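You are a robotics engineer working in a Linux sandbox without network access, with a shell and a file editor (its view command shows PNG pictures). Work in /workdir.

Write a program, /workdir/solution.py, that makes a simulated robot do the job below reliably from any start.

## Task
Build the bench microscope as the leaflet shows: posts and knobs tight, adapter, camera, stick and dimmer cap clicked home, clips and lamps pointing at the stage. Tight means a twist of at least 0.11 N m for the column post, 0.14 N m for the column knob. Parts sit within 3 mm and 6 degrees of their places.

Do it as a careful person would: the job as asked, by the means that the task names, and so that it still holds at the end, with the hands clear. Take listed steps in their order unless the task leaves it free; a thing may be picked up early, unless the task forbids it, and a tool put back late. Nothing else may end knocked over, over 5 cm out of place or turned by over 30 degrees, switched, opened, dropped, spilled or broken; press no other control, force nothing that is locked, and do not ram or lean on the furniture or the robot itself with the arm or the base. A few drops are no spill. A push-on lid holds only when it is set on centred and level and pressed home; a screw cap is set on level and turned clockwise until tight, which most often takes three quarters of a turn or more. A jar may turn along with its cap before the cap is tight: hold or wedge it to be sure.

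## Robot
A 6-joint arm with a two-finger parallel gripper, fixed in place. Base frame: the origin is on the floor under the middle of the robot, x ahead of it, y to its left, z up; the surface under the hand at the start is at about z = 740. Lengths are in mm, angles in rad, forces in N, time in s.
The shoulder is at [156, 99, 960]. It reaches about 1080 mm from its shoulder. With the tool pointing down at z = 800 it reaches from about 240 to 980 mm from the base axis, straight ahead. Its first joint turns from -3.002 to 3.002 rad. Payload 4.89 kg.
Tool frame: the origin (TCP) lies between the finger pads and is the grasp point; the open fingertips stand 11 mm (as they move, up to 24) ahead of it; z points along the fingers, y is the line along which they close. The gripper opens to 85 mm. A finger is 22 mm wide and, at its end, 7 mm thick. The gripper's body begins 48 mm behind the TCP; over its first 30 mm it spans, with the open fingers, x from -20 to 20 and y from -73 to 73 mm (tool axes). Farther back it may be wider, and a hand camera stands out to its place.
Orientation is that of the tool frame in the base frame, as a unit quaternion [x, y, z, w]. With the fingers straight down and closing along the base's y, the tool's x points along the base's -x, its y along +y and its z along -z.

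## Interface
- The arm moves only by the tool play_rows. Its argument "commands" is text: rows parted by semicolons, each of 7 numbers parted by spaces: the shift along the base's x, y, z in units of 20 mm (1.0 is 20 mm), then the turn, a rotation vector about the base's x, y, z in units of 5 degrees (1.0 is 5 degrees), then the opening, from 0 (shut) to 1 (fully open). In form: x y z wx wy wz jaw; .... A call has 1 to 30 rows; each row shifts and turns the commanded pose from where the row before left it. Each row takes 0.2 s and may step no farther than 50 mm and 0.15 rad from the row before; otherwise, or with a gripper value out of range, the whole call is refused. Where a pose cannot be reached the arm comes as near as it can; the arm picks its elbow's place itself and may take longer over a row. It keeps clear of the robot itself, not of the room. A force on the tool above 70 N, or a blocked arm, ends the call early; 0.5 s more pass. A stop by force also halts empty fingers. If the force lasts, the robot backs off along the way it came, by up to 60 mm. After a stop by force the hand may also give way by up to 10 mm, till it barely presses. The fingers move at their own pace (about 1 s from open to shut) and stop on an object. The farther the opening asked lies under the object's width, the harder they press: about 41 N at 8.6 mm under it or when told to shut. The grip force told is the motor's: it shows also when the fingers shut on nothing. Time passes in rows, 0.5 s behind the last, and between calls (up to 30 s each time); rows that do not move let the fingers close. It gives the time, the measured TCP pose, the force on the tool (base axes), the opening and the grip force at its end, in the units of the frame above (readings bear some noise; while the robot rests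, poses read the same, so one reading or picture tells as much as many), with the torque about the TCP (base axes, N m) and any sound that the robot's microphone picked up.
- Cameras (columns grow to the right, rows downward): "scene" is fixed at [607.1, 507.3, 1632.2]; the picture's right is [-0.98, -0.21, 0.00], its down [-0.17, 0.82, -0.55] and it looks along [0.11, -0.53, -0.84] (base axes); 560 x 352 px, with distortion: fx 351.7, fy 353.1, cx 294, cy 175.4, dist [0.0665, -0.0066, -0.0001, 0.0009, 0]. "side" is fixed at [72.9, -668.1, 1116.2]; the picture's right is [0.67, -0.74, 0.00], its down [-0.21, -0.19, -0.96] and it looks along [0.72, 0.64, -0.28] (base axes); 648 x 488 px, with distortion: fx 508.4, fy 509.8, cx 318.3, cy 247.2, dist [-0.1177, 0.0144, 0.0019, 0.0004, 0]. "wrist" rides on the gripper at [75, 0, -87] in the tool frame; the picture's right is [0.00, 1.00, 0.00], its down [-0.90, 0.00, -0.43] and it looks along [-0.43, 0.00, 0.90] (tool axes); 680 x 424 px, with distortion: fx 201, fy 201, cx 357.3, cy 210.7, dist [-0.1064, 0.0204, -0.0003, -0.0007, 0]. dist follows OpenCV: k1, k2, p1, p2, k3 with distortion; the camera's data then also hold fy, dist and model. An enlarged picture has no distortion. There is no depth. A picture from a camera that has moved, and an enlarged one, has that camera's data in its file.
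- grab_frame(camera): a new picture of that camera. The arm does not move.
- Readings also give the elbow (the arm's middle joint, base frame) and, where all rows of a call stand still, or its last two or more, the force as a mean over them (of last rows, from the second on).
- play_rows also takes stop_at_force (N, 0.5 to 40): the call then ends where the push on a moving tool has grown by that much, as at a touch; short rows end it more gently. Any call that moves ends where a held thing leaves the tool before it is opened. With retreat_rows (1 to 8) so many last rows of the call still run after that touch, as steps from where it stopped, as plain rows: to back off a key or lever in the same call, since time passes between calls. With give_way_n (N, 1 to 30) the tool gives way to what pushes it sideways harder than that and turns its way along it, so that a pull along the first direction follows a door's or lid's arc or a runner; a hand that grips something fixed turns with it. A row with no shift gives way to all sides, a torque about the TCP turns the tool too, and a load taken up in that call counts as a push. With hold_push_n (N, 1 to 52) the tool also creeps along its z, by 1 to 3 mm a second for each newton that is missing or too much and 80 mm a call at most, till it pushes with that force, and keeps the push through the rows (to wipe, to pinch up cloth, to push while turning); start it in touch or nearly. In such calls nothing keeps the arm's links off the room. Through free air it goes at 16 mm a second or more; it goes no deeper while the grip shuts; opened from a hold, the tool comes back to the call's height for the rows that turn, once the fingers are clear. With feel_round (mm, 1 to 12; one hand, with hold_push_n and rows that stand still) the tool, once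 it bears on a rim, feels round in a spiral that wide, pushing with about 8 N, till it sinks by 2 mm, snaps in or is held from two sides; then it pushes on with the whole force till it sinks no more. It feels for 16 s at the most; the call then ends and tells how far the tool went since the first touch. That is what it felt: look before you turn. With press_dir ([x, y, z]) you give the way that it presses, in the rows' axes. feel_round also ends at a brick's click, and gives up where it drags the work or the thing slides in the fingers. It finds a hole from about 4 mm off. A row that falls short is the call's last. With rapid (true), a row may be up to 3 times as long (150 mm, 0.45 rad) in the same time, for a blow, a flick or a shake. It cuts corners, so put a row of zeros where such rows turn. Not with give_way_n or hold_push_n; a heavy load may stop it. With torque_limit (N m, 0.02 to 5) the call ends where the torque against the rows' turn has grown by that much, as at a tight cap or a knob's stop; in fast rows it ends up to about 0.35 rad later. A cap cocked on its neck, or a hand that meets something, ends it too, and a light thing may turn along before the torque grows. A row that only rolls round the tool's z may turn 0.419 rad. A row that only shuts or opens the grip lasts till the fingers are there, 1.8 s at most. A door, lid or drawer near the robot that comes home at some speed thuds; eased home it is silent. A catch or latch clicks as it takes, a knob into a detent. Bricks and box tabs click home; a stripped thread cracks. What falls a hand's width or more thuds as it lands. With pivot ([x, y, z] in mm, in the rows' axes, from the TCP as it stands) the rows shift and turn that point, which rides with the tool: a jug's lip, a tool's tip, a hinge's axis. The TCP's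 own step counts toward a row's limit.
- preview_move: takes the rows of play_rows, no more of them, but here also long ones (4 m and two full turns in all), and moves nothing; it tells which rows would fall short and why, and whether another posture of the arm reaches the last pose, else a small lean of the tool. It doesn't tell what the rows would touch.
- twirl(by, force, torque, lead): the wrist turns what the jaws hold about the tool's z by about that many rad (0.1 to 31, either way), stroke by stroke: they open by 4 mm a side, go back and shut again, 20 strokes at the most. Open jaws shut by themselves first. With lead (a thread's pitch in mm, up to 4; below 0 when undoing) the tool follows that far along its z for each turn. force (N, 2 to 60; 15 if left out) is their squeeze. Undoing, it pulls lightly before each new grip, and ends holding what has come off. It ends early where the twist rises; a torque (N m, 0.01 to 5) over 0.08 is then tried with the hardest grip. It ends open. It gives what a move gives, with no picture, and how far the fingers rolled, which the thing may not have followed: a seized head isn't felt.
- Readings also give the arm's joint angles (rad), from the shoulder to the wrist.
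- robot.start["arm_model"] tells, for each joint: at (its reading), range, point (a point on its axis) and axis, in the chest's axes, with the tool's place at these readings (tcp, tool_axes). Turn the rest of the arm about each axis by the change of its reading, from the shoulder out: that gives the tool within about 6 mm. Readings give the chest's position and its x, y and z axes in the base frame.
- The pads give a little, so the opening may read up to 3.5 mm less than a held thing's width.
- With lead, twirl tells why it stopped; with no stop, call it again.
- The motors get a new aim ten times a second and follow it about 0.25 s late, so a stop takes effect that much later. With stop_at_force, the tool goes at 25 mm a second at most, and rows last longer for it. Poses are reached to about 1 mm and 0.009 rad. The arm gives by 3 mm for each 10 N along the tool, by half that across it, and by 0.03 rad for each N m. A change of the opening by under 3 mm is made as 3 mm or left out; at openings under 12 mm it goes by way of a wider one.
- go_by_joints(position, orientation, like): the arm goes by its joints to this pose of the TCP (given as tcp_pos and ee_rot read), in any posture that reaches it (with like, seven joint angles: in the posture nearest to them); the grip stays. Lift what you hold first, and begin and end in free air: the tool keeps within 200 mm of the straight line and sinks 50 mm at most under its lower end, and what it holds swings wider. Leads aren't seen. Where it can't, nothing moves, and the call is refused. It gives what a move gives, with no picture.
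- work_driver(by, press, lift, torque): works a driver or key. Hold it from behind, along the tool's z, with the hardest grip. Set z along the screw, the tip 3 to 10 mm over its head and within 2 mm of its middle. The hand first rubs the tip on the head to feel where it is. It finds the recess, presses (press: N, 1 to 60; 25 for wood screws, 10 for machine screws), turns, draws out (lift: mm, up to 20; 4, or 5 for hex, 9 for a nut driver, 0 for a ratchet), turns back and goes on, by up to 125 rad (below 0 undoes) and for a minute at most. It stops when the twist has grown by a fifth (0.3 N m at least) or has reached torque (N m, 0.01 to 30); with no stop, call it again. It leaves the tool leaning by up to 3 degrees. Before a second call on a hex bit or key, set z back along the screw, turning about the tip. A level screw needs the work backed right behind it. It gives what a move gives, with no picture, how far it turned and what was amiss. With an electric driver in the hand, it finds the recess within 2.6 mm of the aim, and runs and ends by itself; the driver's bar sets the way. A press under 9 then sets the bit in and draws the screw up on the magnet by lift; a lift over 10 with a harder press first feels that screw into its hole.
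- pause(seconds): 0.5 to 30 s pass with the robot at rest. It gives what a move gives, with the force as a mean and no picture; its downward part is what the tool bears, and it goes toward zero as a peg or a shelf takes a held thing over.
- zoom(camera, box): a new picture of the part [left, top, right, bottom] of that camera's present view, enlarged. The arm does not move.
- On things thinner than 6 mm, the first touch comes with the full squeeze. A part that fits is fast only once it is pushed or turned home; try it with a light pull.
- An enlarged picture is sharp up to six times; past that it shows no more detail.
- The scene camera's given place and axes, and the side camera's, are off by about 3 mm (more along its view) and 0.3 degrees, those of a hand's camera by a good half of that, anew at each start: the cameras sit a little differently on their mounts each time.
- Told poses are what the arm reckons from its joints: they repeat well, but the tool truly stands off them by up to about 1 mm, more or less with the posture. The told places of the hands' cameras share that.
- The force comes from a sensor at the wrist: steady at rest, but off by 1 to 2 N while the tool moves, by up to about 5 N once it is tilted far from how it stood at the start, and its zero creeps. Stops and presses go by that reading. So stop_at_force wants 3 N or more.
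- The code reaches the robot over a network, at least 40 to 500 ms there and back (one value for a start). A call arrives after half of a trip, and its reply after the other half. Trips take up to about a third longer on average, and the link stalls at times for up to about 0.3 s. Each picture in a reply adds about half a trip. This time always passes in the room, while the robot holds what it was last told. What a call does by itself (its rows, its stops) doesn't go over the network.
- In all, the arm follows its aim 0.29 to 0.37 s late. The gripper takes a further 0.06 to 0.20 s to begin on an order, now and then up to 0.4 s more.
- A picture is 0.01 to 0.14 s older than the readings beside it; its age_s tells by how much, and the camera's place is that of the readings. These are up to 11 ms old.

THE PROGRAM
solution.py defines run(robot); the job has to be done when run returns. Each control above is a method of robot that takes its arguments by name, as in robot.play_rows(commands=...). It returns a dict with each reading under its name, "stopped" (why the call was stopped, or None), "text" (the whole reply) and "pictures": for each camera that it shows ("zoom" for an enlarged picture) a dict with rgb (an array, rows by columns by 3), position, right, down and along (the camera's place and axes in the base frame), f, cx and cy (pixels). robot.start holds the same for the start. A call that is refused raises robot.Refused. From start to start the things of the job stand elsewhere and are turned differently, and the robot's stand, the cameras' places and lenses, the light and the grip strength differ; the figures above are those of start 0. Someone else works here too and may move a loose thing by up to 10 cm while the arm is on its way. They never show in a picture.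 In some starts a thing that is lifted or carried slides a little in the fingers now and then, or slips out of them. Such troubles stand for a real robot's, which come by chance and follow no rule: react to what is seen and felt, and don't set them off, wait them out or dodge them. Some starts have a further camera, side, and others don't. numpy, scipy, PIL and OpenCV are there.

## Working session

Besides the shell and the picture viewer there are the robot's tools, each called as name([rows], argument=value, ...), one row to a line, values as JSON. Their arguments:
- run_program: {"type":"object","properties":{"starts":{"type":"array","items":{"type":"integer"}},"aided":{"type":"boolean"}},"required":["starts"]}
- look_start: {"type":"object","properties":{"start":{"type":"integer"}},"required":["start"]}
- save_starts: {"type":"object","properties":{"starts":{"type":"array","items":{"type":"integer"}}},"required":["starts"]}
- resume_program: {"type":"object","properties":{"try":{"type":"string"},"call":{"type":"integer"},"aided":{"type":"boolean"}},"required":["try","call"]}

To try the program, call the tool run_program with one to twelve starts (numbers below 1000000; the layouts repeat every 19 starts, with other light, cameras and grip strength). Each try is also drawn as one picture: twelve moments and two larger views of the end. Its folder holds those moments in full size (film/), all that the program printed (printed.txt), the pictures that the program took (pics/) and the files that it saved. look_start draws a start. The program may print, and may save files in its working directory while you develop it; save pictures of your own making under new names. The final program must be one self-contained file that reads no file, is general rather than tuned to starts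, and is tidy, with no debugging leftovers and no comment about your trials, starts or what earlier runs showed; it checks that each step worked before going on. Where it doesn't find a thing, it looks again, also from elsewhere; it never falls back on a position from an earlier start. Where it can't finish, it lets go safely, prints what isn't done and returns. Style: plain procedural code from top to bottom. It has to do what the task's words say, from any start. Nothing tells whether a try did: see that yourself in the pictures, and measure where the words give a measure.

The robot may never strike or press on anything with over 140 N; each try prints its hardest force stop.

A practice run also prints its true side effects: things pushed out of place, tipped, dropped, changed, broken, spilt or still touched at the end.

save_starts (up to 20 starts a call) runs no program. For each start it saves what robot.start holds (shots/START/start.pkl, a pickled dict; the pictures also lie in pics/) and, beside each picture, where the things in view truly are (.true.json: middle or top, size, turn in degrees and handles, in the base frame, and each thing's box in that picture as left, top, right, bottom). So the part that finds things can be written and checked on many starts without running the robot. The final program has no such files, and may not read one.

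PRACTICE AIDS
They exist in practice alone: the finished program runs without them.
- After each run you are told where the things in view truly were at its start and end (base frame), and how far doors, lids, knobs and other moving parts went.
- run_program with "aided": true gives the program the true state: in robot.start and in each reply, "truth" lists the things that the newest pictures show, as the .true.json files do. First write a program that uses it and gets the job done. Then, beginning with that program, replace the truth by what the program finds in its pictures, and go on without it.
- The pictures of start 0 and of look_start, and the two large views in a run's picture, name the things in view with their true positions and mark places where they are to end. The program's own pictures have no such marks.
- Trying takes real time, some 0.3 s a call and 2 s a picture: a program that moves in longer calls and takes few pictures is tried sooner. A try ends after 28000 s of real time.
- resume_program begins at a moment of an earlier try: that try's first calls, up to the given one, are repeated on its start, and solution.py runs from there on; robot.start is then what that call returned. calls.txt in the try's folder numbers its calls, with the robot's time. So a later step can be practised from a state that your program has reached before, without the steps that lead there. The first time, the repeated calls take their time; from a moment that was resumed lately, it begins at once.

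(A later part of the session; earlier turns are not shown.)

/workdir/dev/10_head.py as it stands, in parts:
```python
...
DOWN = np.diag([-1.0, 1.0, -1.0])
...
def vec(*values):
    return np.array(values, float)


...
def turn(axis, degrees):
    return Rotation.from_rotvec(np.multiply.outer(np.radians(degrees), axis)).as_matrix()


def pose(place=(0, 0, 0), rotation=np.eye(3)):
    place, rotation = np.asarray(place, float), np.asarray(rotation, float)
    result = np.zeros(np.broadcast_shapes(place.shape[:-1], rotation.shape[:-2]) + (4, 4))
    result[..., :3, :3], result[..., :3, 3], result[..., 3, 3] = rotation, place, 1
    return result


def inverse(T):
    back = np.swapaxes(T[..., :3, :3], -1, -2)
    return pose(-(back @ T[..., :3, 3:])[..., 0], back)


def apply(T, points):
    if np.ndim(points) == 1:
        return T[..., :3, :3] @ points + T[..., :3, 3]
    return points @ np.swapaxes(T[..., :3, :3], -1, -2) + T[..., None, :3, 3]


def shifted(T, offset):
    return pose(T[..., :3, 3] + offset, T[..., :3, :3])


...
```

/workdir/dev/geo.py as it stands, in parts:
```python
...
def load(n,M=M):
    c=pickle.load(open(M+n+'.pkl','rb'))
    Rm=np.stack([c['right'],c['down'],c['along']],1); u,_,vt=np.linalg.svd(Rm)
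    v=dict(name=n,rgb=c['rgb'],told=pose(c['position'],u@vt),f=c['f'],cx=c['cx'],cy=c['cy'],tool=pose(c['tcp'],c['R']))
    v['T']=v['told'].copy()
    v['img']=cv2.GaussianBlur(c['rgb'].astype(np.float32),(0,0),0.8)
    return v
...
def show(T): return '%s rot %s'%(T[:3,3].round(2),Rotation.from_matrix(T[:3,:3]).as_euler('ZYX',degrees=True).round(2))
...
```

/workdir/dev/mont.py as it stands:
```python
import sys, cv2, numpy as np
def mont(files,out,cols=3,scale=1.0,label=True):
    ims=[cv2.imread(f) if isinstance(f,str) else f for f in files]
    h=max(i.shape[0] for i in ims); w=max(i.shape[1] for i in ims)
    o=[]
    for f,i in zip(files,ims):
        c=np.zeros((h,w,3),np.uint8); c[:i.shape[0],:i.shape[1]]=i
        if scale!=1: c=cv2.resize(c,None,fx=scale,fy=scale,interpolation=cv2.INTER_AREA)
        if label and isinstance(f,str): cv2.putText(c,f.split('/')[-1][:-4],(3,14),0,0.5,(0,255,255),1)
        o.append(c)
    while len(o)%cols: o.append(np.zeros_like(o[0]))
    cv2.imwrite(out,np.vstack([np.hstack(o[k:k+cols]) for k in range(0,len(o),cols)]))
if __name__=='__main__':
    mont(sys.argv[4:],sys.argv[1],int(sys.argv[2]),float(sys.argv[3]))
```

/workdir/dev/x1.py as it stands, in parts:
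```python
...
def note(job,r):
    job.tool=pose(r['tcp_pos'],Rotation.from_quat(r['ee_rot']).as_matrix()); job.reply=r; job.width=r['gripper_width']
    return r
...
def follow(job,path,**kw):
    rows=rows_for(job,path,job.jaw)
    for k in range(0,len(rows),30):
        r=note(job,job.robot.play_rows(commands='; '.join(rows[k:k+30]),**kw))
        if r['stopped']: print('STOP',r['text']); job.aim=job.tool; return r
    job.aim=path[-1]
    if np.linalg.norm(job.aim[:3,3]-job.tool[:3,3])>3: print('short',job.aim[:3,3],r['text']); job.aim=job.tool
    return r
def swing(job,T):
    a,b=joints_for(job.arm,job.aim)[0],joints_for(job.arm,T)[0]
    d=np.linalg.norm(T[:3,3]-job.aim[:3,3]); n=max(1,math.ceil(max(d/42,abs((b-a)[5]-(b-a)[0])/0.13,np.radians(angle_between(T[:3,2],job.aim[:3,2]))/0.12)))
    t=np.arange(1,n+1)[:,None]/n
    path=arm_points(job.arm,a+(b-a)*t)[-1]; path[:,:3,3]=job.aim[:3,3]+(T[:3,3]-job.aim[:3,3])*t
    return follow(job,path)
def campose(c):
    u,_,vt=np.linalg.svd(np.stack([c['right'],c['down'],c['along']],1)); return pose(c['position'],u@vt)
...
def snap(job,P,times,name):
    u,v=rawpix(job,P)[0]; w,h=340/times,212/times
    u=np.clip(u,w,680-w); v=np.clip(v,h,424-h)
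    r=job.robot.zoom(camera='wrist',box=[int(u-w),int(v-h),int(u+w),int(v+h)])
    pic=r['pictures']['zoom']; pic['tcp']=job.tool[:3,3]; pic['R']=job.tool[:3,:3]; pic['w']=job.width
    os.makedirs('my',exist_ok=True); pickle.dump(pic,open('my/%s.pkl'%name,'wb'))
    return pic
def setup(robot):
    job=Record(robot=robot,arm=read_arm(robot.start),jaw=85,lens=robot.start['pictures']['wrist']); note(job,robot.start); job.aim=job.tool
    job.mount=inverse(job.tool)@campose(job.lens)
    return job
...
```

View /tmp/o0.png

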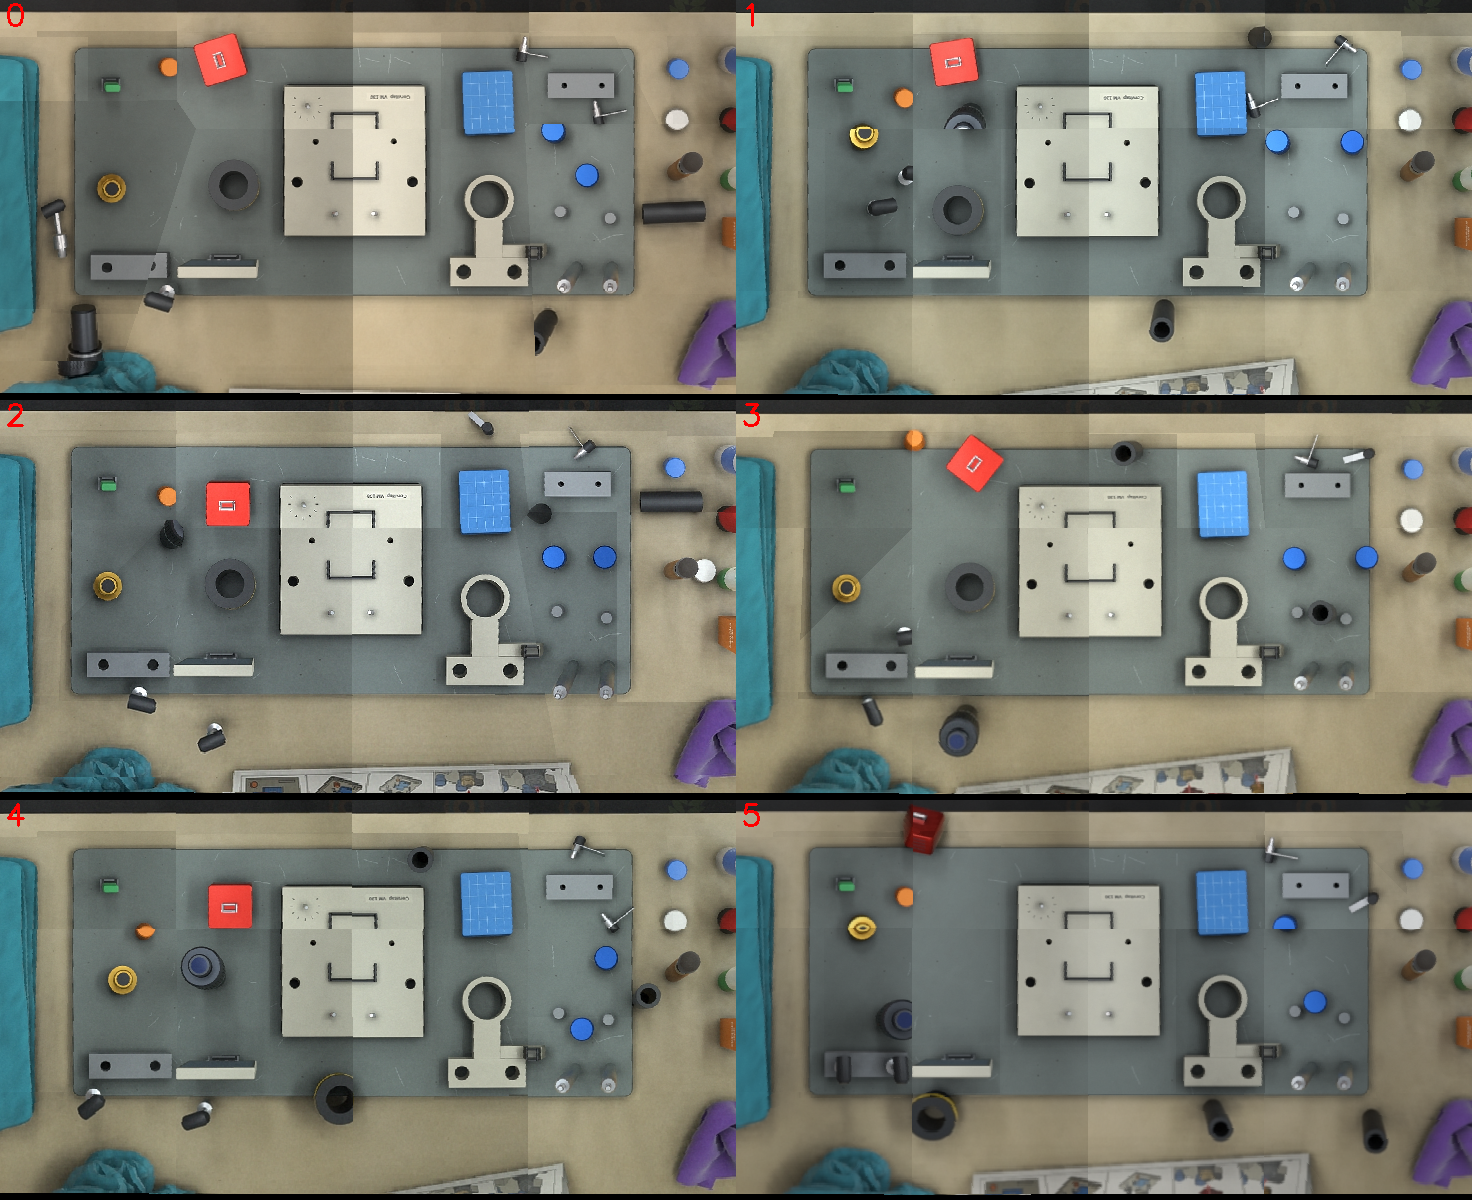

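View /tmp/o1.png

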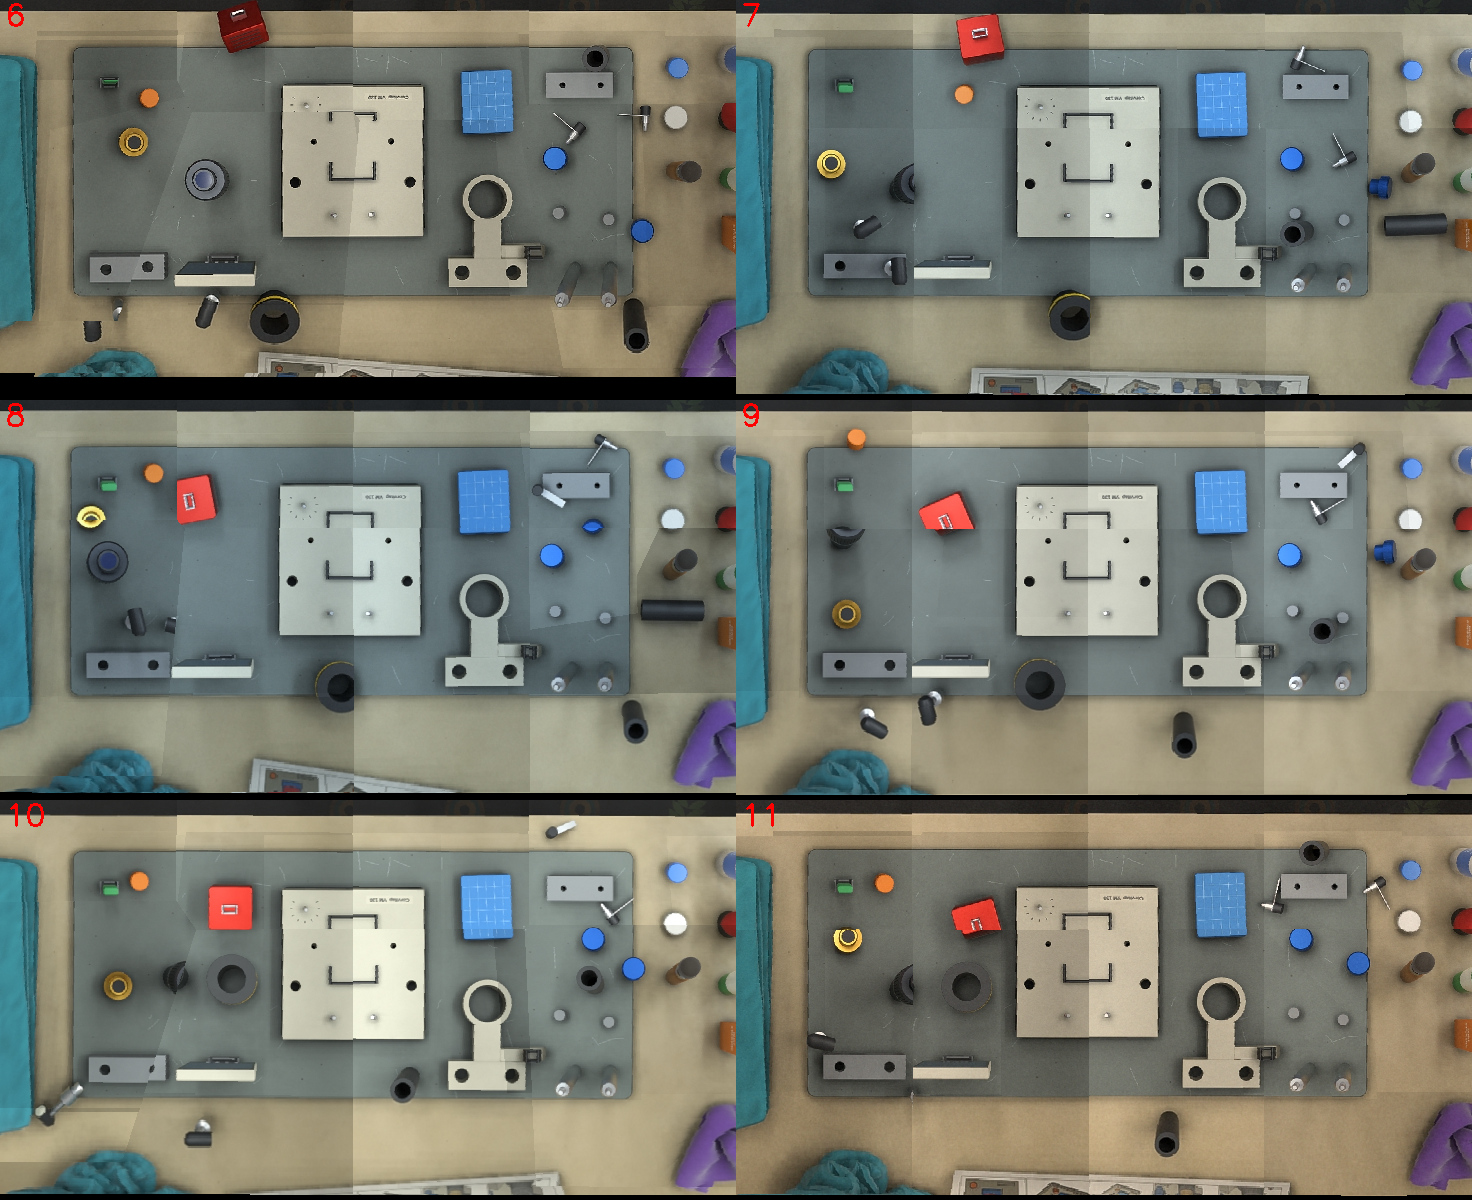

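View /tmp/o2.png

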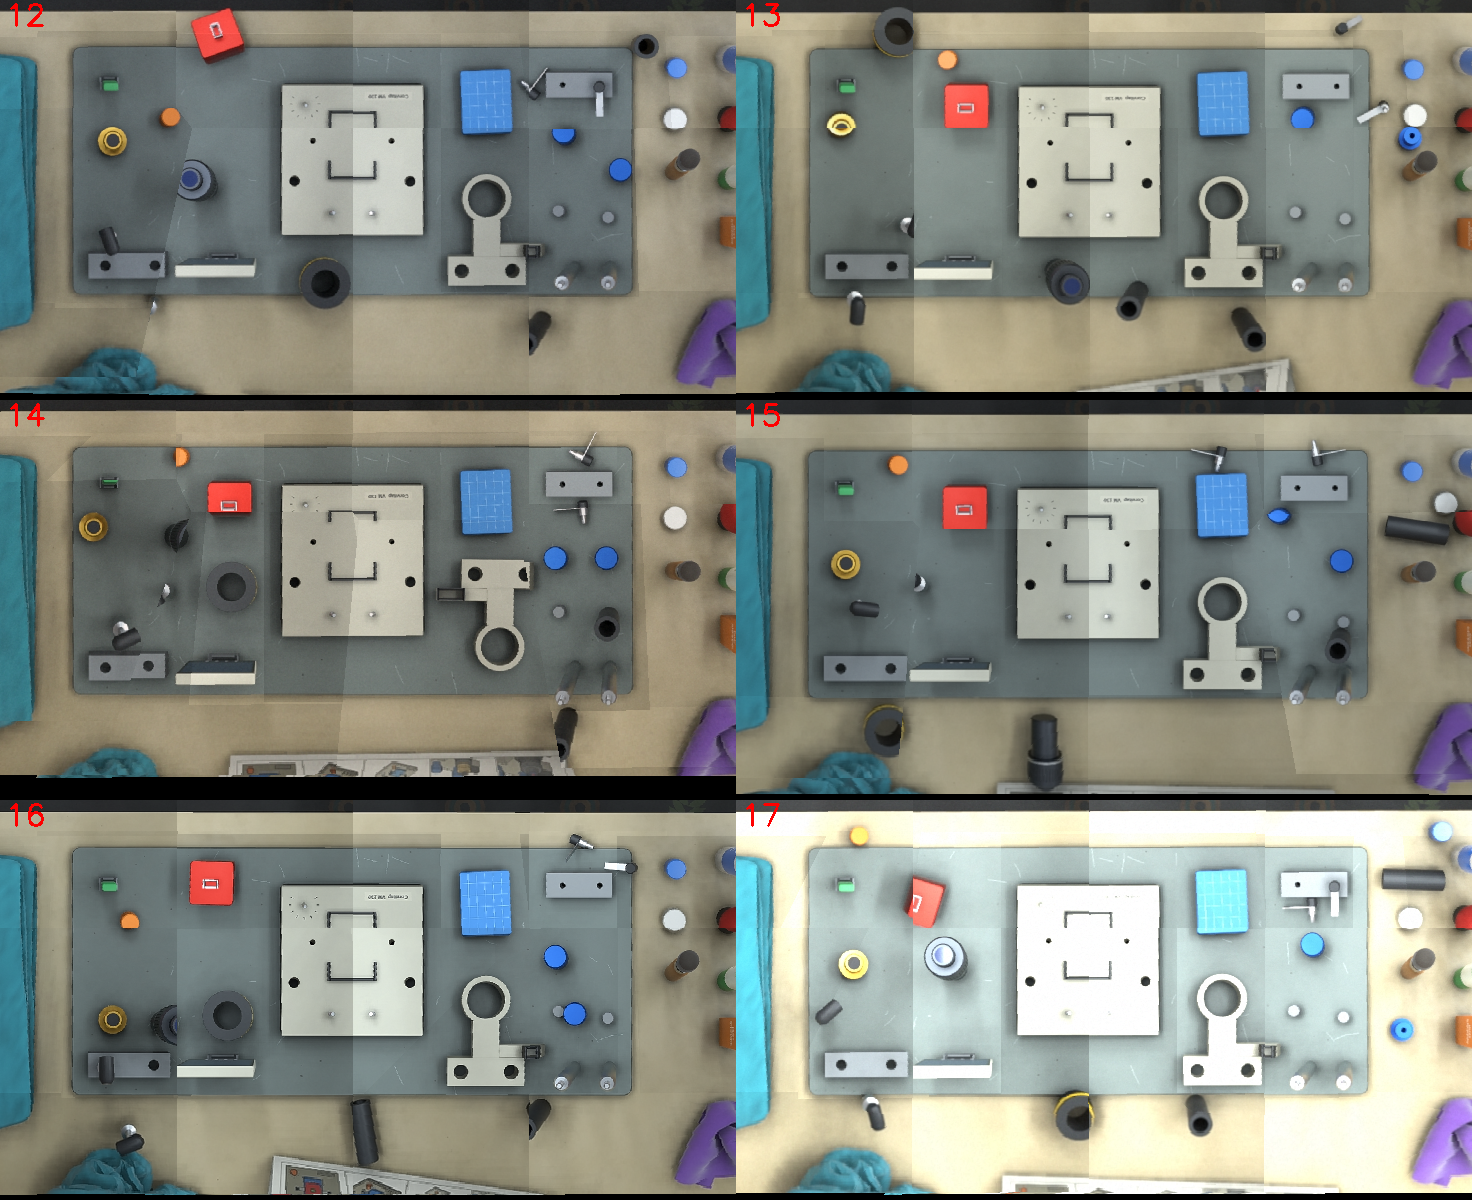

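```bash
cd /workdir/dev; export OMP_NUM_THREADS=1 OPENBLAS_NUM_THREADS=1
time python3 m3.py 0 cap plate post tube arm knob ring adapter cam stick monitor lamp clip clipB | sed 's/{.*}//'; python3 -c "
from geo import *
p,T,H=pickle.load(open('cal0.pkl','rb')); print(p); print(show(T)); print(show(H))
import json
for t in json.load(open('../shots/0/pics/000_scene.true.json')) if 0 else pickle.load(open('../data/0/truth.pkl','rb'))[1]: print(t)
"
```

```text
cap  [ 602.62 -306.81  748.  ] rot [-0. -0. -0.] 0.4
plate  [650.26  92.85 756.  ] rot [ 1.77  0.   -0.  ] 0.42
post  [855.1  205.75 748.  ] rot [0. 0. 0.] 0.39
tube  [922.69 167.73 740.  ] rot [ 0.  0. -0.] 0.46
arm  [855.92  92.34 748.  ] rot [0.89 0.   0.  ] 0.27
knob  [742.48 220.8  748.  ] rot [-0. -0. -0.] 0.32
ring  [ 754.38 -220.03  748.  ] rot [0. 0. 0.] 0.36
adapter  [ 754.31 -376.6   748.  ] rot [-0.  0. -0.] 0.35
cam  [ 595.38 -234.28  748.  ] rot [107.03   0.    -0.  ] 0.18
stick  [ 631.99 -393.97  748.  ] rot [12.24  0.   -0.  ] 0.15
monitor  [ 846.73 -232.28  748.  ] rot [-0.04 -0.    0.  ] 0.35
lamp  [ 879.62 -299.01  748.  ] rot [53.53  0.    0.  ] 0.29
clip  [566.43 139.59 754.95] rot [79.58  3.8  89.07] 0.59
clipB  [644.8  228.83 754.7 ] rot [100.6    3.79  88.97] 0.61
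{'L': 189.6, 'W': 179.8, 'cx': -18, 'cy': 52.5, 'cd': 6.7, 'lx': 30.3, 'ly': 74.6, 'ld': 13, 'sx': 69.0, 'sy': 30.4, 'sh': 12, 'dx': -72.2, 'dy': -62.8, 'dh': 10, 'b0': -64.7, 'b1': 28.5, 'by': 34.5, 'bl': 22.2, 'bh': 3, 'bw': 3.5}
[719.46 -72.43 766.23] rot [-0.14 -0.    0.01]
[ 0.92  0.24 -4.94] rot [-0.13  0.05 -0.28]
{'name': 'stage plate', 'centre': [650.0, 93.0, 760.0], 'size': [60.0, 84.0, 8.0], 'yaw': -88.0, 'tilt': 0, 'foot_top_z': [756.0, 764.0]}
{'name': 'stage clip', 'centre': [657.0, 246.0, 753.0], 'size': [42.0, 13.0, 31.0], 'yaw': 101.0, 'tilt': 90, 'foot_top_z': [745.0, 761.0]}
{'name': 'spacer tube', 'centre': [786.0, 325.0, 753.0], 'size': [26.0, 26.0, 74.0], 'yaw': 3.0, 'tilt': 90, 'foot_top_z': [735.0, 771.0]}
{'name': 'stage clip', 'centre': [584.0, 151.0, 753.0], 'size': [42.0, 13.0, 31.0], 'yaw': 80.0, 'tilt': 90, 'foot_top_z': [745.0, 761.0]}
{'name': 'spacer tube', 'centre': [922.0, 169.0, 777.0], 'size': [26.0, 26.0, 74.0], 'yaw': 171.0, 'tilt': 0, 'foot_top_z': [740.0, 814.0]}
{'name': 'lens arm', 'centre': [808.0, 108.0, 765.0], 'size': [122.0, 132.0, 34.0], 'yaw': -90.0, 'tilt': 0, 'foot_top_z': [748.0, 782.0]}
{'name': 'ring light', 'centre': [755.0, -220.0, 764.0], 'size': [58.0, 58.0, 32.0], 'yaw': -90.0, 'tilt': 0, 'foot_top_z': [748.0, 780.0]}
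{'name': 'zoom lens', 'centre': [943.0, -408.0, 761.0], 'size': [42.0, 42.0, 84.0], 'yaw': -96.0, 'tilt': 83, 'foot_top_z': [727.0, 795.0]}
{'name': 'small monitor', 'centre': [847.0, -232.0, 787.0], 'size': [80.0, 12.0, 78.0], 'yaw': -90.0, 'tilt': 0, 'foot_top_z': [748.0, 826.0]}
{'name': 'side lamp', 'centre': [881.0, -296.0, 784.0], 'size': [31.0, 18.0, 72.0], 'yaw': 65.0, 'tilt': 0, 'foot_top_z': [748.0, 820.0]}
{'name': 'side lamp', 'centre': [806.0, -444.0, 749.0], 'size': [31.0, 18.0, 72.0], 'yaw': -81.0, 'tilt': 92, 'foot_top_z': [739.0, 759.0]}
{'name': 'column post', 'centre': [855.0, 250.0, 800.0], 'size': [16.0, 16.0, 105.0], 'yaw': 180.0, 'tilt': 0, 'foot_top_z': [748.0, 853.0]}
{'name': 'column post', 'centre': [855.0, 206.0, 800.0], 'size': [16.0, 16.0, 105.0], 'yaw': 180.0, 'tilt': 0, 'foot_top_z': [748.0, 853.0]}
{'name': 'column knob', 'centre': [742.0, 221.0, 760.0], 'size': [28.0, 28.0, 24.0], 'yaw': -92.0, 'tilt': 0, 'foot_top_z': [748.0, 771.0]}
{'name': 'column knob', 'centre': [689.0, 181.0, 760.0], 'size': [28.0, 28.0, 24.0], 'yaw': 120.0, 'tilt': 0, 'foot_top_z': [748.0, 771.0]}
{'name': 'mount adapter', 'centre': [754.0, -377.0, 759.0], 'size': [34.0, 34.0, 22.0], 'yaw': 180.0, 'tilt': 0, 'foot_top_z': [748.0, 770.0]}
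real	0m4.502s
user	0m3.636s
sys	0m0.618s
```

```bash
cd /workdir/dev; cat > e0.py <<'EOF'
def P(job,tag,r=None):
    r=r or job.reply
    print(tag,'t',r['t'],'p',r['tcp_pos'],'F',r['ft_force'],'T',r['wrist_torque'],'w',r['gripper_width'],r['gripper_force'],'|',r['stopped'],'|',[ (k,v) for k,v in r.items() if k not in KNOWN])
KNOWN={'stopped','text','t','tcp_pos','ee_rot','ft_force','wrist_torque','gripper_width','gripper_force','joint angles','elbow','chest position','chest axes',"joints allow a turn about the tool's z of",'pictures','truth'}
def rows(job,T,n,**kw):
    d=T[:3,3]-job.aim[:3,3]; w=Rotation.from_matrix(T[:3,:3]@job.aim[:3,:3].T).as_rotvec()
    row=' '.join('%.4f'%v for v in [*(d/n/20),*(np.degrees(w)/n/5),job.jaw/85])
    r=note(job,job.robot.play_rows(commands='; '.join([row]*n),**kw))
    job.aim=job.tool if r['stopped'] or 'hold_push_n' in kw else T
    return r
def jaw(job,w,n=1):
    job.jaw=w; return rows(job,job.aim,n)
def top(p,yaw=0,pitch=0): return pose(p,turn(Z,yaw)@turn(Y,-pitch)@DOWN)
def pick(job,T,w,up=60,zs=900,close=0):
    job.jaw=w
    A=shifted(T,-up*T[:3,2]); 
    rows(job,pose((*job.aim[:2,3],max(zs,job.aim[2,3])),job.aim[:3,:3]),max(1,math.ceil(abs(zs-job.aim[2,3])/40)))
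    swing(job,pose((*A[:2,3],max(zs,A[2,3])),A[:3,:3])); follow(job,[A]); P(job,'above',rows(job,T,6)); P(job,'grip',jaw(job,close))
    print('err',(job.tool[:3,3]-T[:3,3]).round(1))
    P(job,'lift',rows(job,shifted(T,(0,0,40)),4))
def carry(job,T,zs):
    follow(job,[pose((*job.aim[:2,3],zs),job.aim[:3,:3])]); swing(job,pose((*T[:2,3],zs),T[:3,:3])); follow(job,[T]); rows(job,T,2); P(job,'over'); print('err',(job.tool[:3,3]-T[:3,3]).round(1))
def side(job,P_,name,times=6):
    c=job.robot.start['pictures']['side']; q=apply(inverse(campose(c)),vec(*P_)); u,v=q[:2]/q[2]*c['f']+vec(c['cx'],c['cy']); w,h=324/times,244/times
    job.robot.zoom(camera='side',box=[int(u-w),int(v-h),int(u+w),int(v+h)])
B=pose((719.46,-72.43,766),turn(Z,-0.1))
def at(x,y,z): return apply(B,vec(x,y,z))
EOF
cat > e1.py <<'EOF'
def run(robot):
    job=setup(robot)
    # cap
    pick(job,top((602.6,-306.8,766),0),40); snap(job,job.tool[:3,3],2,'capheld')
    T=top(at(-72.2,-62.8,18+14),0); carry(job,T,860); snap(job,job.tool[:3,3],2,'capover')
    P(job,'down',rows(job,shifted(T,(0,0,-16)),12,stop_at_force=6)); print(job.reply['text'])
    P(job,'push',rows(job,job.aim,10,hold_push_n=20)); print(job.reply['text'])
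    P(job,'push',rows(job,job.aim,10,hold_push_n=40)); side(job,at(-72,-63,10),'')
    P(job,'back',rows(job,job.aim,5,hold_push_n=1)); P(job,'pull',rows(job,shifted(job.aim,(0,0,3)),3,stop_at_force=4))
    jaw(job,40); 
    # plate
    pick(job,top((650.26,92.85,770),1.8),80); snap(job,job.tool[:3,3],2,'plateheld')
    T=top(at(-18.1,0,14+8),0); carry(job,T,860); snap(job,job.tool[:3,3],2,'plateover')
    P(job,'down',rows(job,shifted(T,(0,0,-12)),12,stop_at_force=6)); jaw(job,80)
    # posts
    for y,g in ((205.75,-1),(250,1)):
        pick(job,top((855.1,y,748+82),90),40,zs=960); snap(job,job.tool[:3,3],2,'postheld')
        T=top(at(69,g*30.4,82+16),90); carry(job,T,980); snap(job,job.tool[:3,3],2,'postover')
        P(job,'down',rows(job,shifted(T,(0,0,-18)),12,stop_at_force=5)); side(job,at(69,g*30,10),'')
        for k in range(4):
            r=note(job,robot.twirl(by=12,torque=0.16,lead=1.0)); P(job,'twirl'); print(r['text']); job.aim=job.tool
            if 'tight' in r['text'] or 'twist' in r['text']: break
        side(job,at(69,g*30,10),'')
        jaw(job,40)
    rows(job,shifted(job.aim,(0,0,120)),4)
    snap(job,at(0,0,0),1.5,'end')
EOF
cat 10_head.py 40_arm.py x1.py e0.py e1.py > ../solution.py
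```

```text
(no output)
```

run_program(starts=[0], aided=true)

```text
start 0: the program ran to its end; ended at 223 s after 73 calls; force stops 0; side effects: none; picture: runs/009_start0/film.png
truly, at the start (base frame, mm): stage plate middle [650.0, 93.0, 760.0], turned -88.0 degrees; stage clip middle [657.0, 246.0, 753.0], turned 101.0 degrees; spacer tube middle [786.0, 325.0, 753.0], turned 3.0 degrees; stage clip middle [584.0, 151.0, 753.0], turned 80.0 degrees; spacer tube middle [922.0, 169.0, 777.0], turned 171.0 degrees; lens arm middle [808.0, 108.0, 765.0], turned -90.0 degrees; ring light middle [755.0, -220.0, 764.0], turned -90.0 degrees; zoom lens middle [943.0, -408.0, 761.0], turned -96.0 degrees; small monitor middle [847.0, -232.0, 787.0], turned -90.0 degrees; side lamp middle [881.0, -296.0, 784.0], turned 65.0 degrees; side lamp middle [806.0, -444.0, 749.0], turned -81.0 degrees; column post middle [855.0, 250.0, 800.0], turned 180.0 degrees; column post middle [855.0, 206.0, 800.0], turned 180.0 degrees; column knob middle [742.0, 221.0, 760.0], turned -92.0 degrees; column knob middle [689.0, 181.0, 760.0], turned 120.0 degrees; mount adapter middle [754.0, -377.0, 759.0], turned 180.0 degrees
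truly, at the end (base frame, mm): stage plate middle [702.0, -72.0, 770.0], turned -90.0 degrees; stage clip middle [657.0, 246.0, 753.0], turned 101.0 degrees; spacer tube middle [786.0, 325.0, 753.0], turned 3.0 degrees; stage clip middle [584.0, 151.0, 753.0], turned 80.0 degrees; spacer tube middle [922.0, 169.0, 777.0], turned 171.0 degrees; lens arm middle [808.0, 108.0, 765.0], turned -90.0 degrees; ring light middle [755.0, -220.0, 764.0], turned -90.0 degrees; zoom lens middle [943.0, -408.0, 761.0], turned -96.0 degrees; small monitor middle [847.0, -232.0, 787.0], turned -90.0 degrees; side lamp middle [881.0, -296.0, 784.0], turned 65.0 degrees; side lamp middle [806.0, -444.0, 749.0], turned -81.0 degrees; column post middle [775.0, -17.0, 819.0], turned -48.0 degrees; column post middle [788.0, -102.0, 819.0], turned -85.0 degrees; column knob middle [742.0, 221.0, 760.0], turned -92.0 degrees; column knob middle [689.0, 181.0, 760.0], turned 120.0 degrees; mount adapter middle [754.0, -377.0, 759.0], turned 180.0 degrees
086, 0.996, -0.003, -0.001]
ft_force: [-0.1, 0.0, -0.2]
mean force: [-0.17, 0.04, -0.13]
wrist_torque: [0.02, 0.0, 0.02]
gripper_width: 0.0
gripper_force: 33.0
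joint angles: [-0.241, 0.695, 0.0, 1.372, 2.066, 1.578, -0.414]
elbow: [326.0, -58.1, 1286.0]
chest position: [-0.1, 0.1, 960.1]
chest axes: [[1.0, 0.0, 0.0], [0.0, 1.0, 0.0], [0.0, 0.0, 1.0]]
fingers rolled: 4.538
strokes: 2
stopped: the grip shut on nothing
twirl t 214.1 p [787.9, -41.8, 858.2] F [-0.2, -0.2, -0.3] T [0.03, -0.01, 0.03] w 0.0 33.6 | the jaws are shut, and hold nothing | [('mean force', [-0.2, 0.04, -0.15]), ('fingers rolled', 0.0), ('strokes', 0)]
t: 214.1
tcp_pos: [787.9, -41.8, 858.2]
ee_rot: [-0.086, 0.996, -0.003, -0.001]
ft_force: [-0.2, -0.2, -0.3]
mean force: [-0.2, 0.04, -0.15]
wrist_torque: [0.03, -0.01, 0.03]
gripper_width: 0.0
gripper_force: 33.6
joint angles: [-0.241, 0.695, 0.0, 1.372, 2.066, 1.578, -0.414]
elbow: [326.0, -58.1, 1286.0]
chest position: [-0.1, 0.1, 960.1]
chest axes: [[1.0, 0.0, 0.0], [0.0, 1.0, 0.0], [0.0, 0.0, 1.0]]
fingers rolled: 0.0
strokes: 0
stopped: the jaws are shut, and hold nothing
twirl t 216.4 p [787.9, -41.8, 858.2] F [-0.3, 0.2, -0.3] T [-0.01, -0.03, 0.03] w 0.0 32.6 | the jaws are shut, and hold nothing | [('mean force', [-0.19, 0.06, -0.13]), ('fingers rolled', 0.0), ('strokes', 0)]
t: 216.4
tcp_pos: [787.9, -41.8, 858.2]
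ee_rot: [-0.086, 0.996, -0.003, -0.001]
ft_force: [-0.3, 0.2, -0.3]
mean force: [-0.19, 0.06, -0.13]
wrist_torque: [-0.01, -0.03, 0.03]
gripper_width: 0.0
gripper_force: 32.6
joint angles: [-0.241, 0.695, 0.0, 1.372, 2.066, 1.578, -0.414]
elbow: [326.0, -58.1, 1286.0]
chest position: [-0.1, 0.1, 960.1]
chest axes: [[1.0, 0.0, 0.0], [0.0, 1.0, 0.0], [0.0, 0.0, 1.0]]
fingers rolled: 0.0
strokes: 0
stopped: the jaws are shut, and hold nothing
twirl t 218.8 p [787.9, -41.8, 858.2] F [-0.2, 0.2, -0.1] T [0.0, 0.01, 0.04] w 0.0 33.4 | the jaws are shut, and hold nothing | [('mean force', [-0.19, 0.08, -0.15]), ('fingers rolled', 0.0), ('strokes', 0)]
t: 218.8
tcp_pos: [787.9, -41.8, 858.2]
ee_rot: [-0.086, 0.996, -0.003, -0.001]
ft_force: [-0.2, 0.2, -0.1]
mean force: [-0.19, 0.08, -0.15]
wrist_torque: [0.0, 0.01, 0.04]
gripper_width: 0.0
gripper_force: 33.4
joint angles: [-0.241, 0.695, 0.0, 1.372, 2.066, 1.578, -0.414]
elbow: [326.0, -58.1, 1286.0]
chest position: [-0.1, 0.1, 960.1]
chest axes: [[1.0, 0.0, 0.0], [0.0, 1.0, 0.0], [0.0, 0.0, 1.0]]
fingers rolled: 0.0
strokes: 0
stopped: the jaws are shut, and hold nothing
```

```bash
cd /workdir/runs/009_start0; grep -v "^t:\|^tcp_pos\|^ee_rot\|^ft_force\|^mean force\|^wrist_t\|^gripper_\|^joint\|^elbow\|^chest" printed.txt | sed "s/('mean force', \[[^]]*\])//" | cut -c1-330; ls pics
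```

```text
above t 8.1 p [602.4, -307.5, 770.1] F [-2.4, 1.7, 10.3] T [-0.03, 0.02, 0.03] w 40.4 1.0 | None | []
grip t 9.8 p [602.6, -307.1, 772.2] F [-2.5, 2.2, 14.8] T [0.06, 0.08, 0.0] w 21.6 41.0 | None | []
err [ 0.  -0.3  6.2]
lift t 11.4 p [602.4, -306.7, 806.1] F [-0.6, 0.1, -0.4] T [-0.01, -0.1, 0.0] w 21.6 40.7 | None | []
over t 17.6 p [647.0, -135.4, 798.4] F [1.2, 2.1, 0.0] T [-0.11, -0.03, 0.02] w 21.6 41.3 | None | []
err [-0.2 -0.3  0.4]
down t 20.5 p [647.5, -135.3, 790.9] F [0.4, 0.7, 0.9] T [-0.05, 0.0, 0.03] w 21.6 41.3 | stopped in row 9: the force on the tool changed by as much as was asked; the commanded pose now lies on the row's line, as far along as the tool got | [('stopped in row 9', "the force on the tool changed by as much as was asked; the command
stopped in row 9: the force on the tool changed by as much as was asked; the commanded pose now lies on the row's line, as far along as the tool got
push t 23.4 p [647.8, -135.1, 790.1] F [-1.5, 3.1, 21.0] T [0.06, 0.21, 0.02] w 21.6 40.6 | None | []
push t 26.2 p [648.0, -135.2, 790.0] F [-5.5, 5.1, 39.9] T [0.1, 0.35, 0.04] w 21.6 40.8 | None | []
back t 28.5 p [647.6, -135.3, 790.1] F [3.4, 1.1, -0.3] T [-0.01, -0.02, 0.03] w 21.6 40.9 | None | []
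pull t 29.8 p [647.6, -135.2, 790.1] F [0.7, 0.1, -0.6] T [0.01, -0.03, 0.02] w 21.6 40.9 | stopped in row 3: the force on the tool changed by as much as was asked; the commanded pose now lies on the row's line, as far along as the tool got | [('stopped in row 3', "the force on the tool changed by as much as was asked; the comma
above t 38.3 p [649.2, 92.6, 770.2] F [0.1, 1.0, 0.1] T [-0.16, 0.04, 0.02] w 80.4 0.1 | None | []
grip t 40.6 p [649.3, 92.5, 770.6] F [0.2, 1.1, 2.1] T [-0.21, 0.04, 0.01] w 60.0 39.8 | None | []
err [-1.  -0.3  0.6]
lift t 42.3 p [649.3, 92.3, 810.3] F [-0.1, -0.4, -1.3] T [0.02, -0.01, 0.01] w 60.0 39.9 | None | []
over t 48.5 p [700.1, -73.0, 787.8] F [0.0, 0.9, -1.1] T [-0.13, 0.01, 0.03] w 60.0 39.6 | None | []
err [-1.3 -0.6 -0.2]
down t 51.2 p [700.3, -72.9, 785.2] F [-1.2, 0.1, 0.4] T [0.02, -0.14, 0.02] w 60.0 39.6 | stopped in row 7: the force on the tool changed by as much as was asked; the commanded pose now lies on the row's line, as far along as the tool got | [('stopped in row 7', "the force on the tool changed by as much as was asked; the comman
above t 61.3 p [854.4, 205.5, 830.2] F [0.3, 0.8, -0.9] T [-0.12, 0.03, 0.01] w 40.4 0.1 | None | []
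grip t 63.0 p [854.6, 205.5, 830.4] F [0.9, 0.3, -0.9] T [-0.04, -0.04, 0.02] w 15.9 41.5 | None | []
err [-0.5 -0.2  0.4]
lift t 64.7 p [854.6, 205.8, 870.6] F [-0.3, 0.4, -2.2] T [-0.07, -0.04, 0.03] w 15.9 40.5 | None | []
over t 71.9 p [788.7, -103.6, 864.3] F [0.2, 0.9, -1.3] T [-0.14, 0.03, 0.02] w 15.9 40.8 | None | []
err [ 0.3 -0.6  0.3]
down t 74.3 p [788.9, -103.8, 860.3] F [0.3, 0.4, 0.7] T [-0.07, 0.04, 0.05] w 15.9 40.3 | stopped in row 6: the force on the tool changed by as much as was asked; the commanded pose now lies on the row's line, as far along as the tool got | [('stopped in row 6', "the force on the tool changed by as much as was asked; the comman
twirl t 115.7 p [787.7, -103.0, 857.7] F [-0.4, 1.5, -0.6] T [-0.2, -0.05, 0.0] w 24.8 0.0 | None | [, ('fingers rolled', 12.008), ('strokes', 5)]
fingers rolled: 12.008
strokes: 5
twirl t 163.7 p [787.7, -103.5, 856.2] F [0.1, 0.2, -0.9] T [-0.03, 0.03, 0.02] w 24.8 0.1 | the twist at the wrist rose to the torque asked for | [, ('fingers rolled', 10.42), ('strokes', 6)]
fingers rolled: 10.42
strokes: 6
stopped: the twist at the wrist rose to the torque asked for
above t 176.9 p [854.9, 250.6, 829.6] F [0.3, 0.1, -0.1] T [-0.03, 0.06, 0.03] w 40.0 0.2 | None | []
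grip t 178.6 p [855.0, 250.6, 829.9] F [0.9, 0.1, 0.2] T [-0.01, 0.07, 0.02] w 15.9 41.1 | None | []
err [-0.1  0.6 -0.1]
lift t 180.2 p [854.8, 250.5, 869.4] F [0.1, 0.0, -1.7] T [-0.01, 0.01, 0.01] w 15.9 40.9 | None | []
over t 187.5 p [789.0, -42.0, 864.2] F [0.1, 0.5, -0.7] T [-0.08, 0.0, 0.03] w 15.9 40.7 | None | []
err [0.5 0.2 0.2]
down t 190.1 p [788.8, -42.1, 859.5] F [-0.5, 0.9, -1.0] T [-0.09, 0.06, 0.03] w 15.9 40.6 | stopped in row 7: the force on the tool changed by as much as was asked; the commanded pose now lies on the row's line, as far along as the tool got | [('stopped in row 7', "the force on the tool changed by as much as was asked; the comm
twirl t 211.7 p [787.9, -41.8, 858.2] F [-0.1, 0.0, -0.2] T [0.02, 0.0, 0.02] w 0.0 33.0 | the grip shut on nothing | [, ('fingers rolled', 4.538), ('strokes', 2)]
fingers rolled: 4.538
strokes: 2
stopped: the grip shut on nothing
twirl t 214.1 p [787.9, -41.8, 858.2] F [-0.2, -0.2, -0.3] T [0.03, -0.01, 0.03] w 0.0 33.6 | the jaws are shut, and hold nothing | [, ('fingers rolled', 0.0), ('strokes', 0)]
fingers rolled: 0.0
strokes: 0
stopped: the jaws are shut, and hold nothing
twirl t 216.4 p [787.9, -41.8, 858.2] F [-0.3, 0.2, -0.3] T [-0.01, -0.03, 0.03] w 0.0 32.6 | the jaws are shut, and hold nothing | [, ('fingers rolled', 0.0), ('strokes', 0)]
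fingers rolled: 0.0
strokes: 0
stopped: the jaws are shut, and hold nothing
twirl t 218.8 p [787.9, -41.8, 858.2] F [-0.2, 0.2, -0.1] T [0.0, 0.01, 0.04] w 0.0 33.4 | the jaws are shut, and hold nothing | [, ('fingers rolled', 0.0), ('strokes', 0)]
fingers rolled: 0.0
strokes: 0
stopped: the jaws are shut, and hold nothing
000_scene.json
000_scene.png
000_side.json
000_side.png
000_wrist.json
000_wrist.png
009_zoom.json
009_zoom.png
015_zoom.json
015_zoom.png
020_zoom.json
020_zoom.png
033_zoom.json
033_zoom.png
039_zoom.json
039_zoom.png
051_zoom.json
051_zoom.png
057_zoom.json
057_zoom.png
060_zoom.json
060_zoom.png
065_zoom.json
065_zoom.png
074_zoom.json
074_zoom.png
080_zoom.json
080_zoom.png
082_zoom.json
082_zoom.png
088_zoom.json
088_zoom.png
091_zoom.json
091_zoom.png
```

View /workdir/runs/009_start0/film.png

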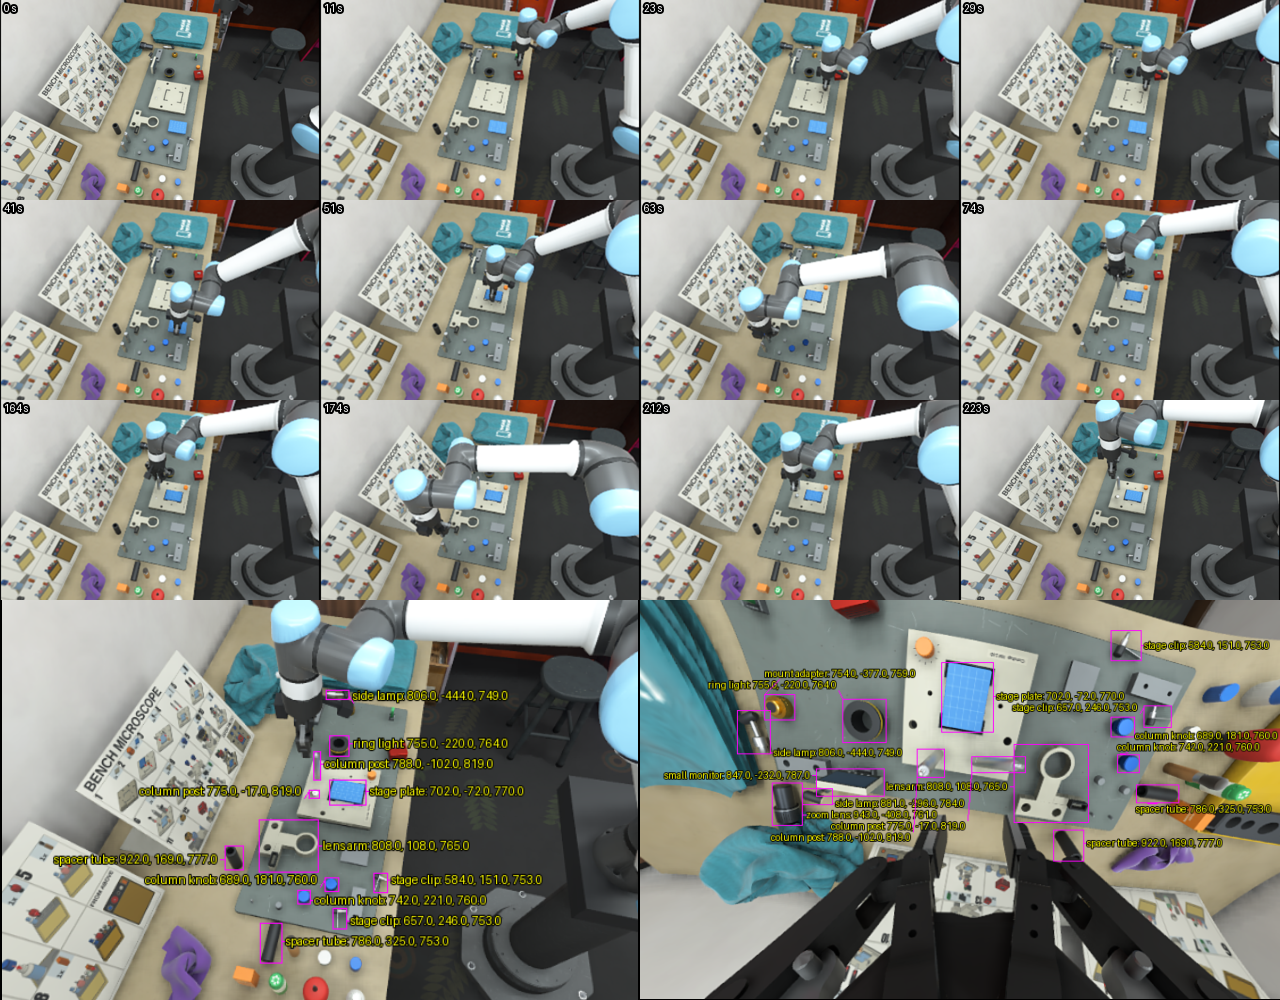

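```bash
cd /workdir/runs/009_start0; python3 ../../dev/mont.py /tmp/a.png 4 0.6 pics/0{09,15,20,39,51,57,60,65,80,82,88,91}_zoom.png; sed -n 1,45p printed.txt | cut -c1-200 | grep -i -n "sound\|click"; cat calls.txt | head -30 | cut -c1-150
```

```text
1 2.2 s play_rows
2 4.0 s play_rows
3 5.3 s play_rows
4 8.1 s play_rows
5 9.8 s play_rows
6 11.4 s play_rows
7 11.7 s zoom
8 13.2 s play_rows
9 15.0 s play_rows
10 16.3 s play_rows
11 17.6 s play_rows
12 17.8 s zoom
13 20.5 s play_rows
14 23.4 s play_rows
15 26.2 s play_rows
16 26.5 s zoom
17 28.5 s play_rows
18 29.8 s play_rows
19 31.3 s play_rows
20 32.8 s play_rows
21 35.0 s play_rows
22 36.3 s play_rows
23 38.3 s play_rows
24 40.6 s play_rows
25 42.3 s play_rows
26 42.6 s zoom
27 44.0 s play_rows
28 46.0 s play_rows
29 47.3 s play_rows
30 48.5 s play_rows
```

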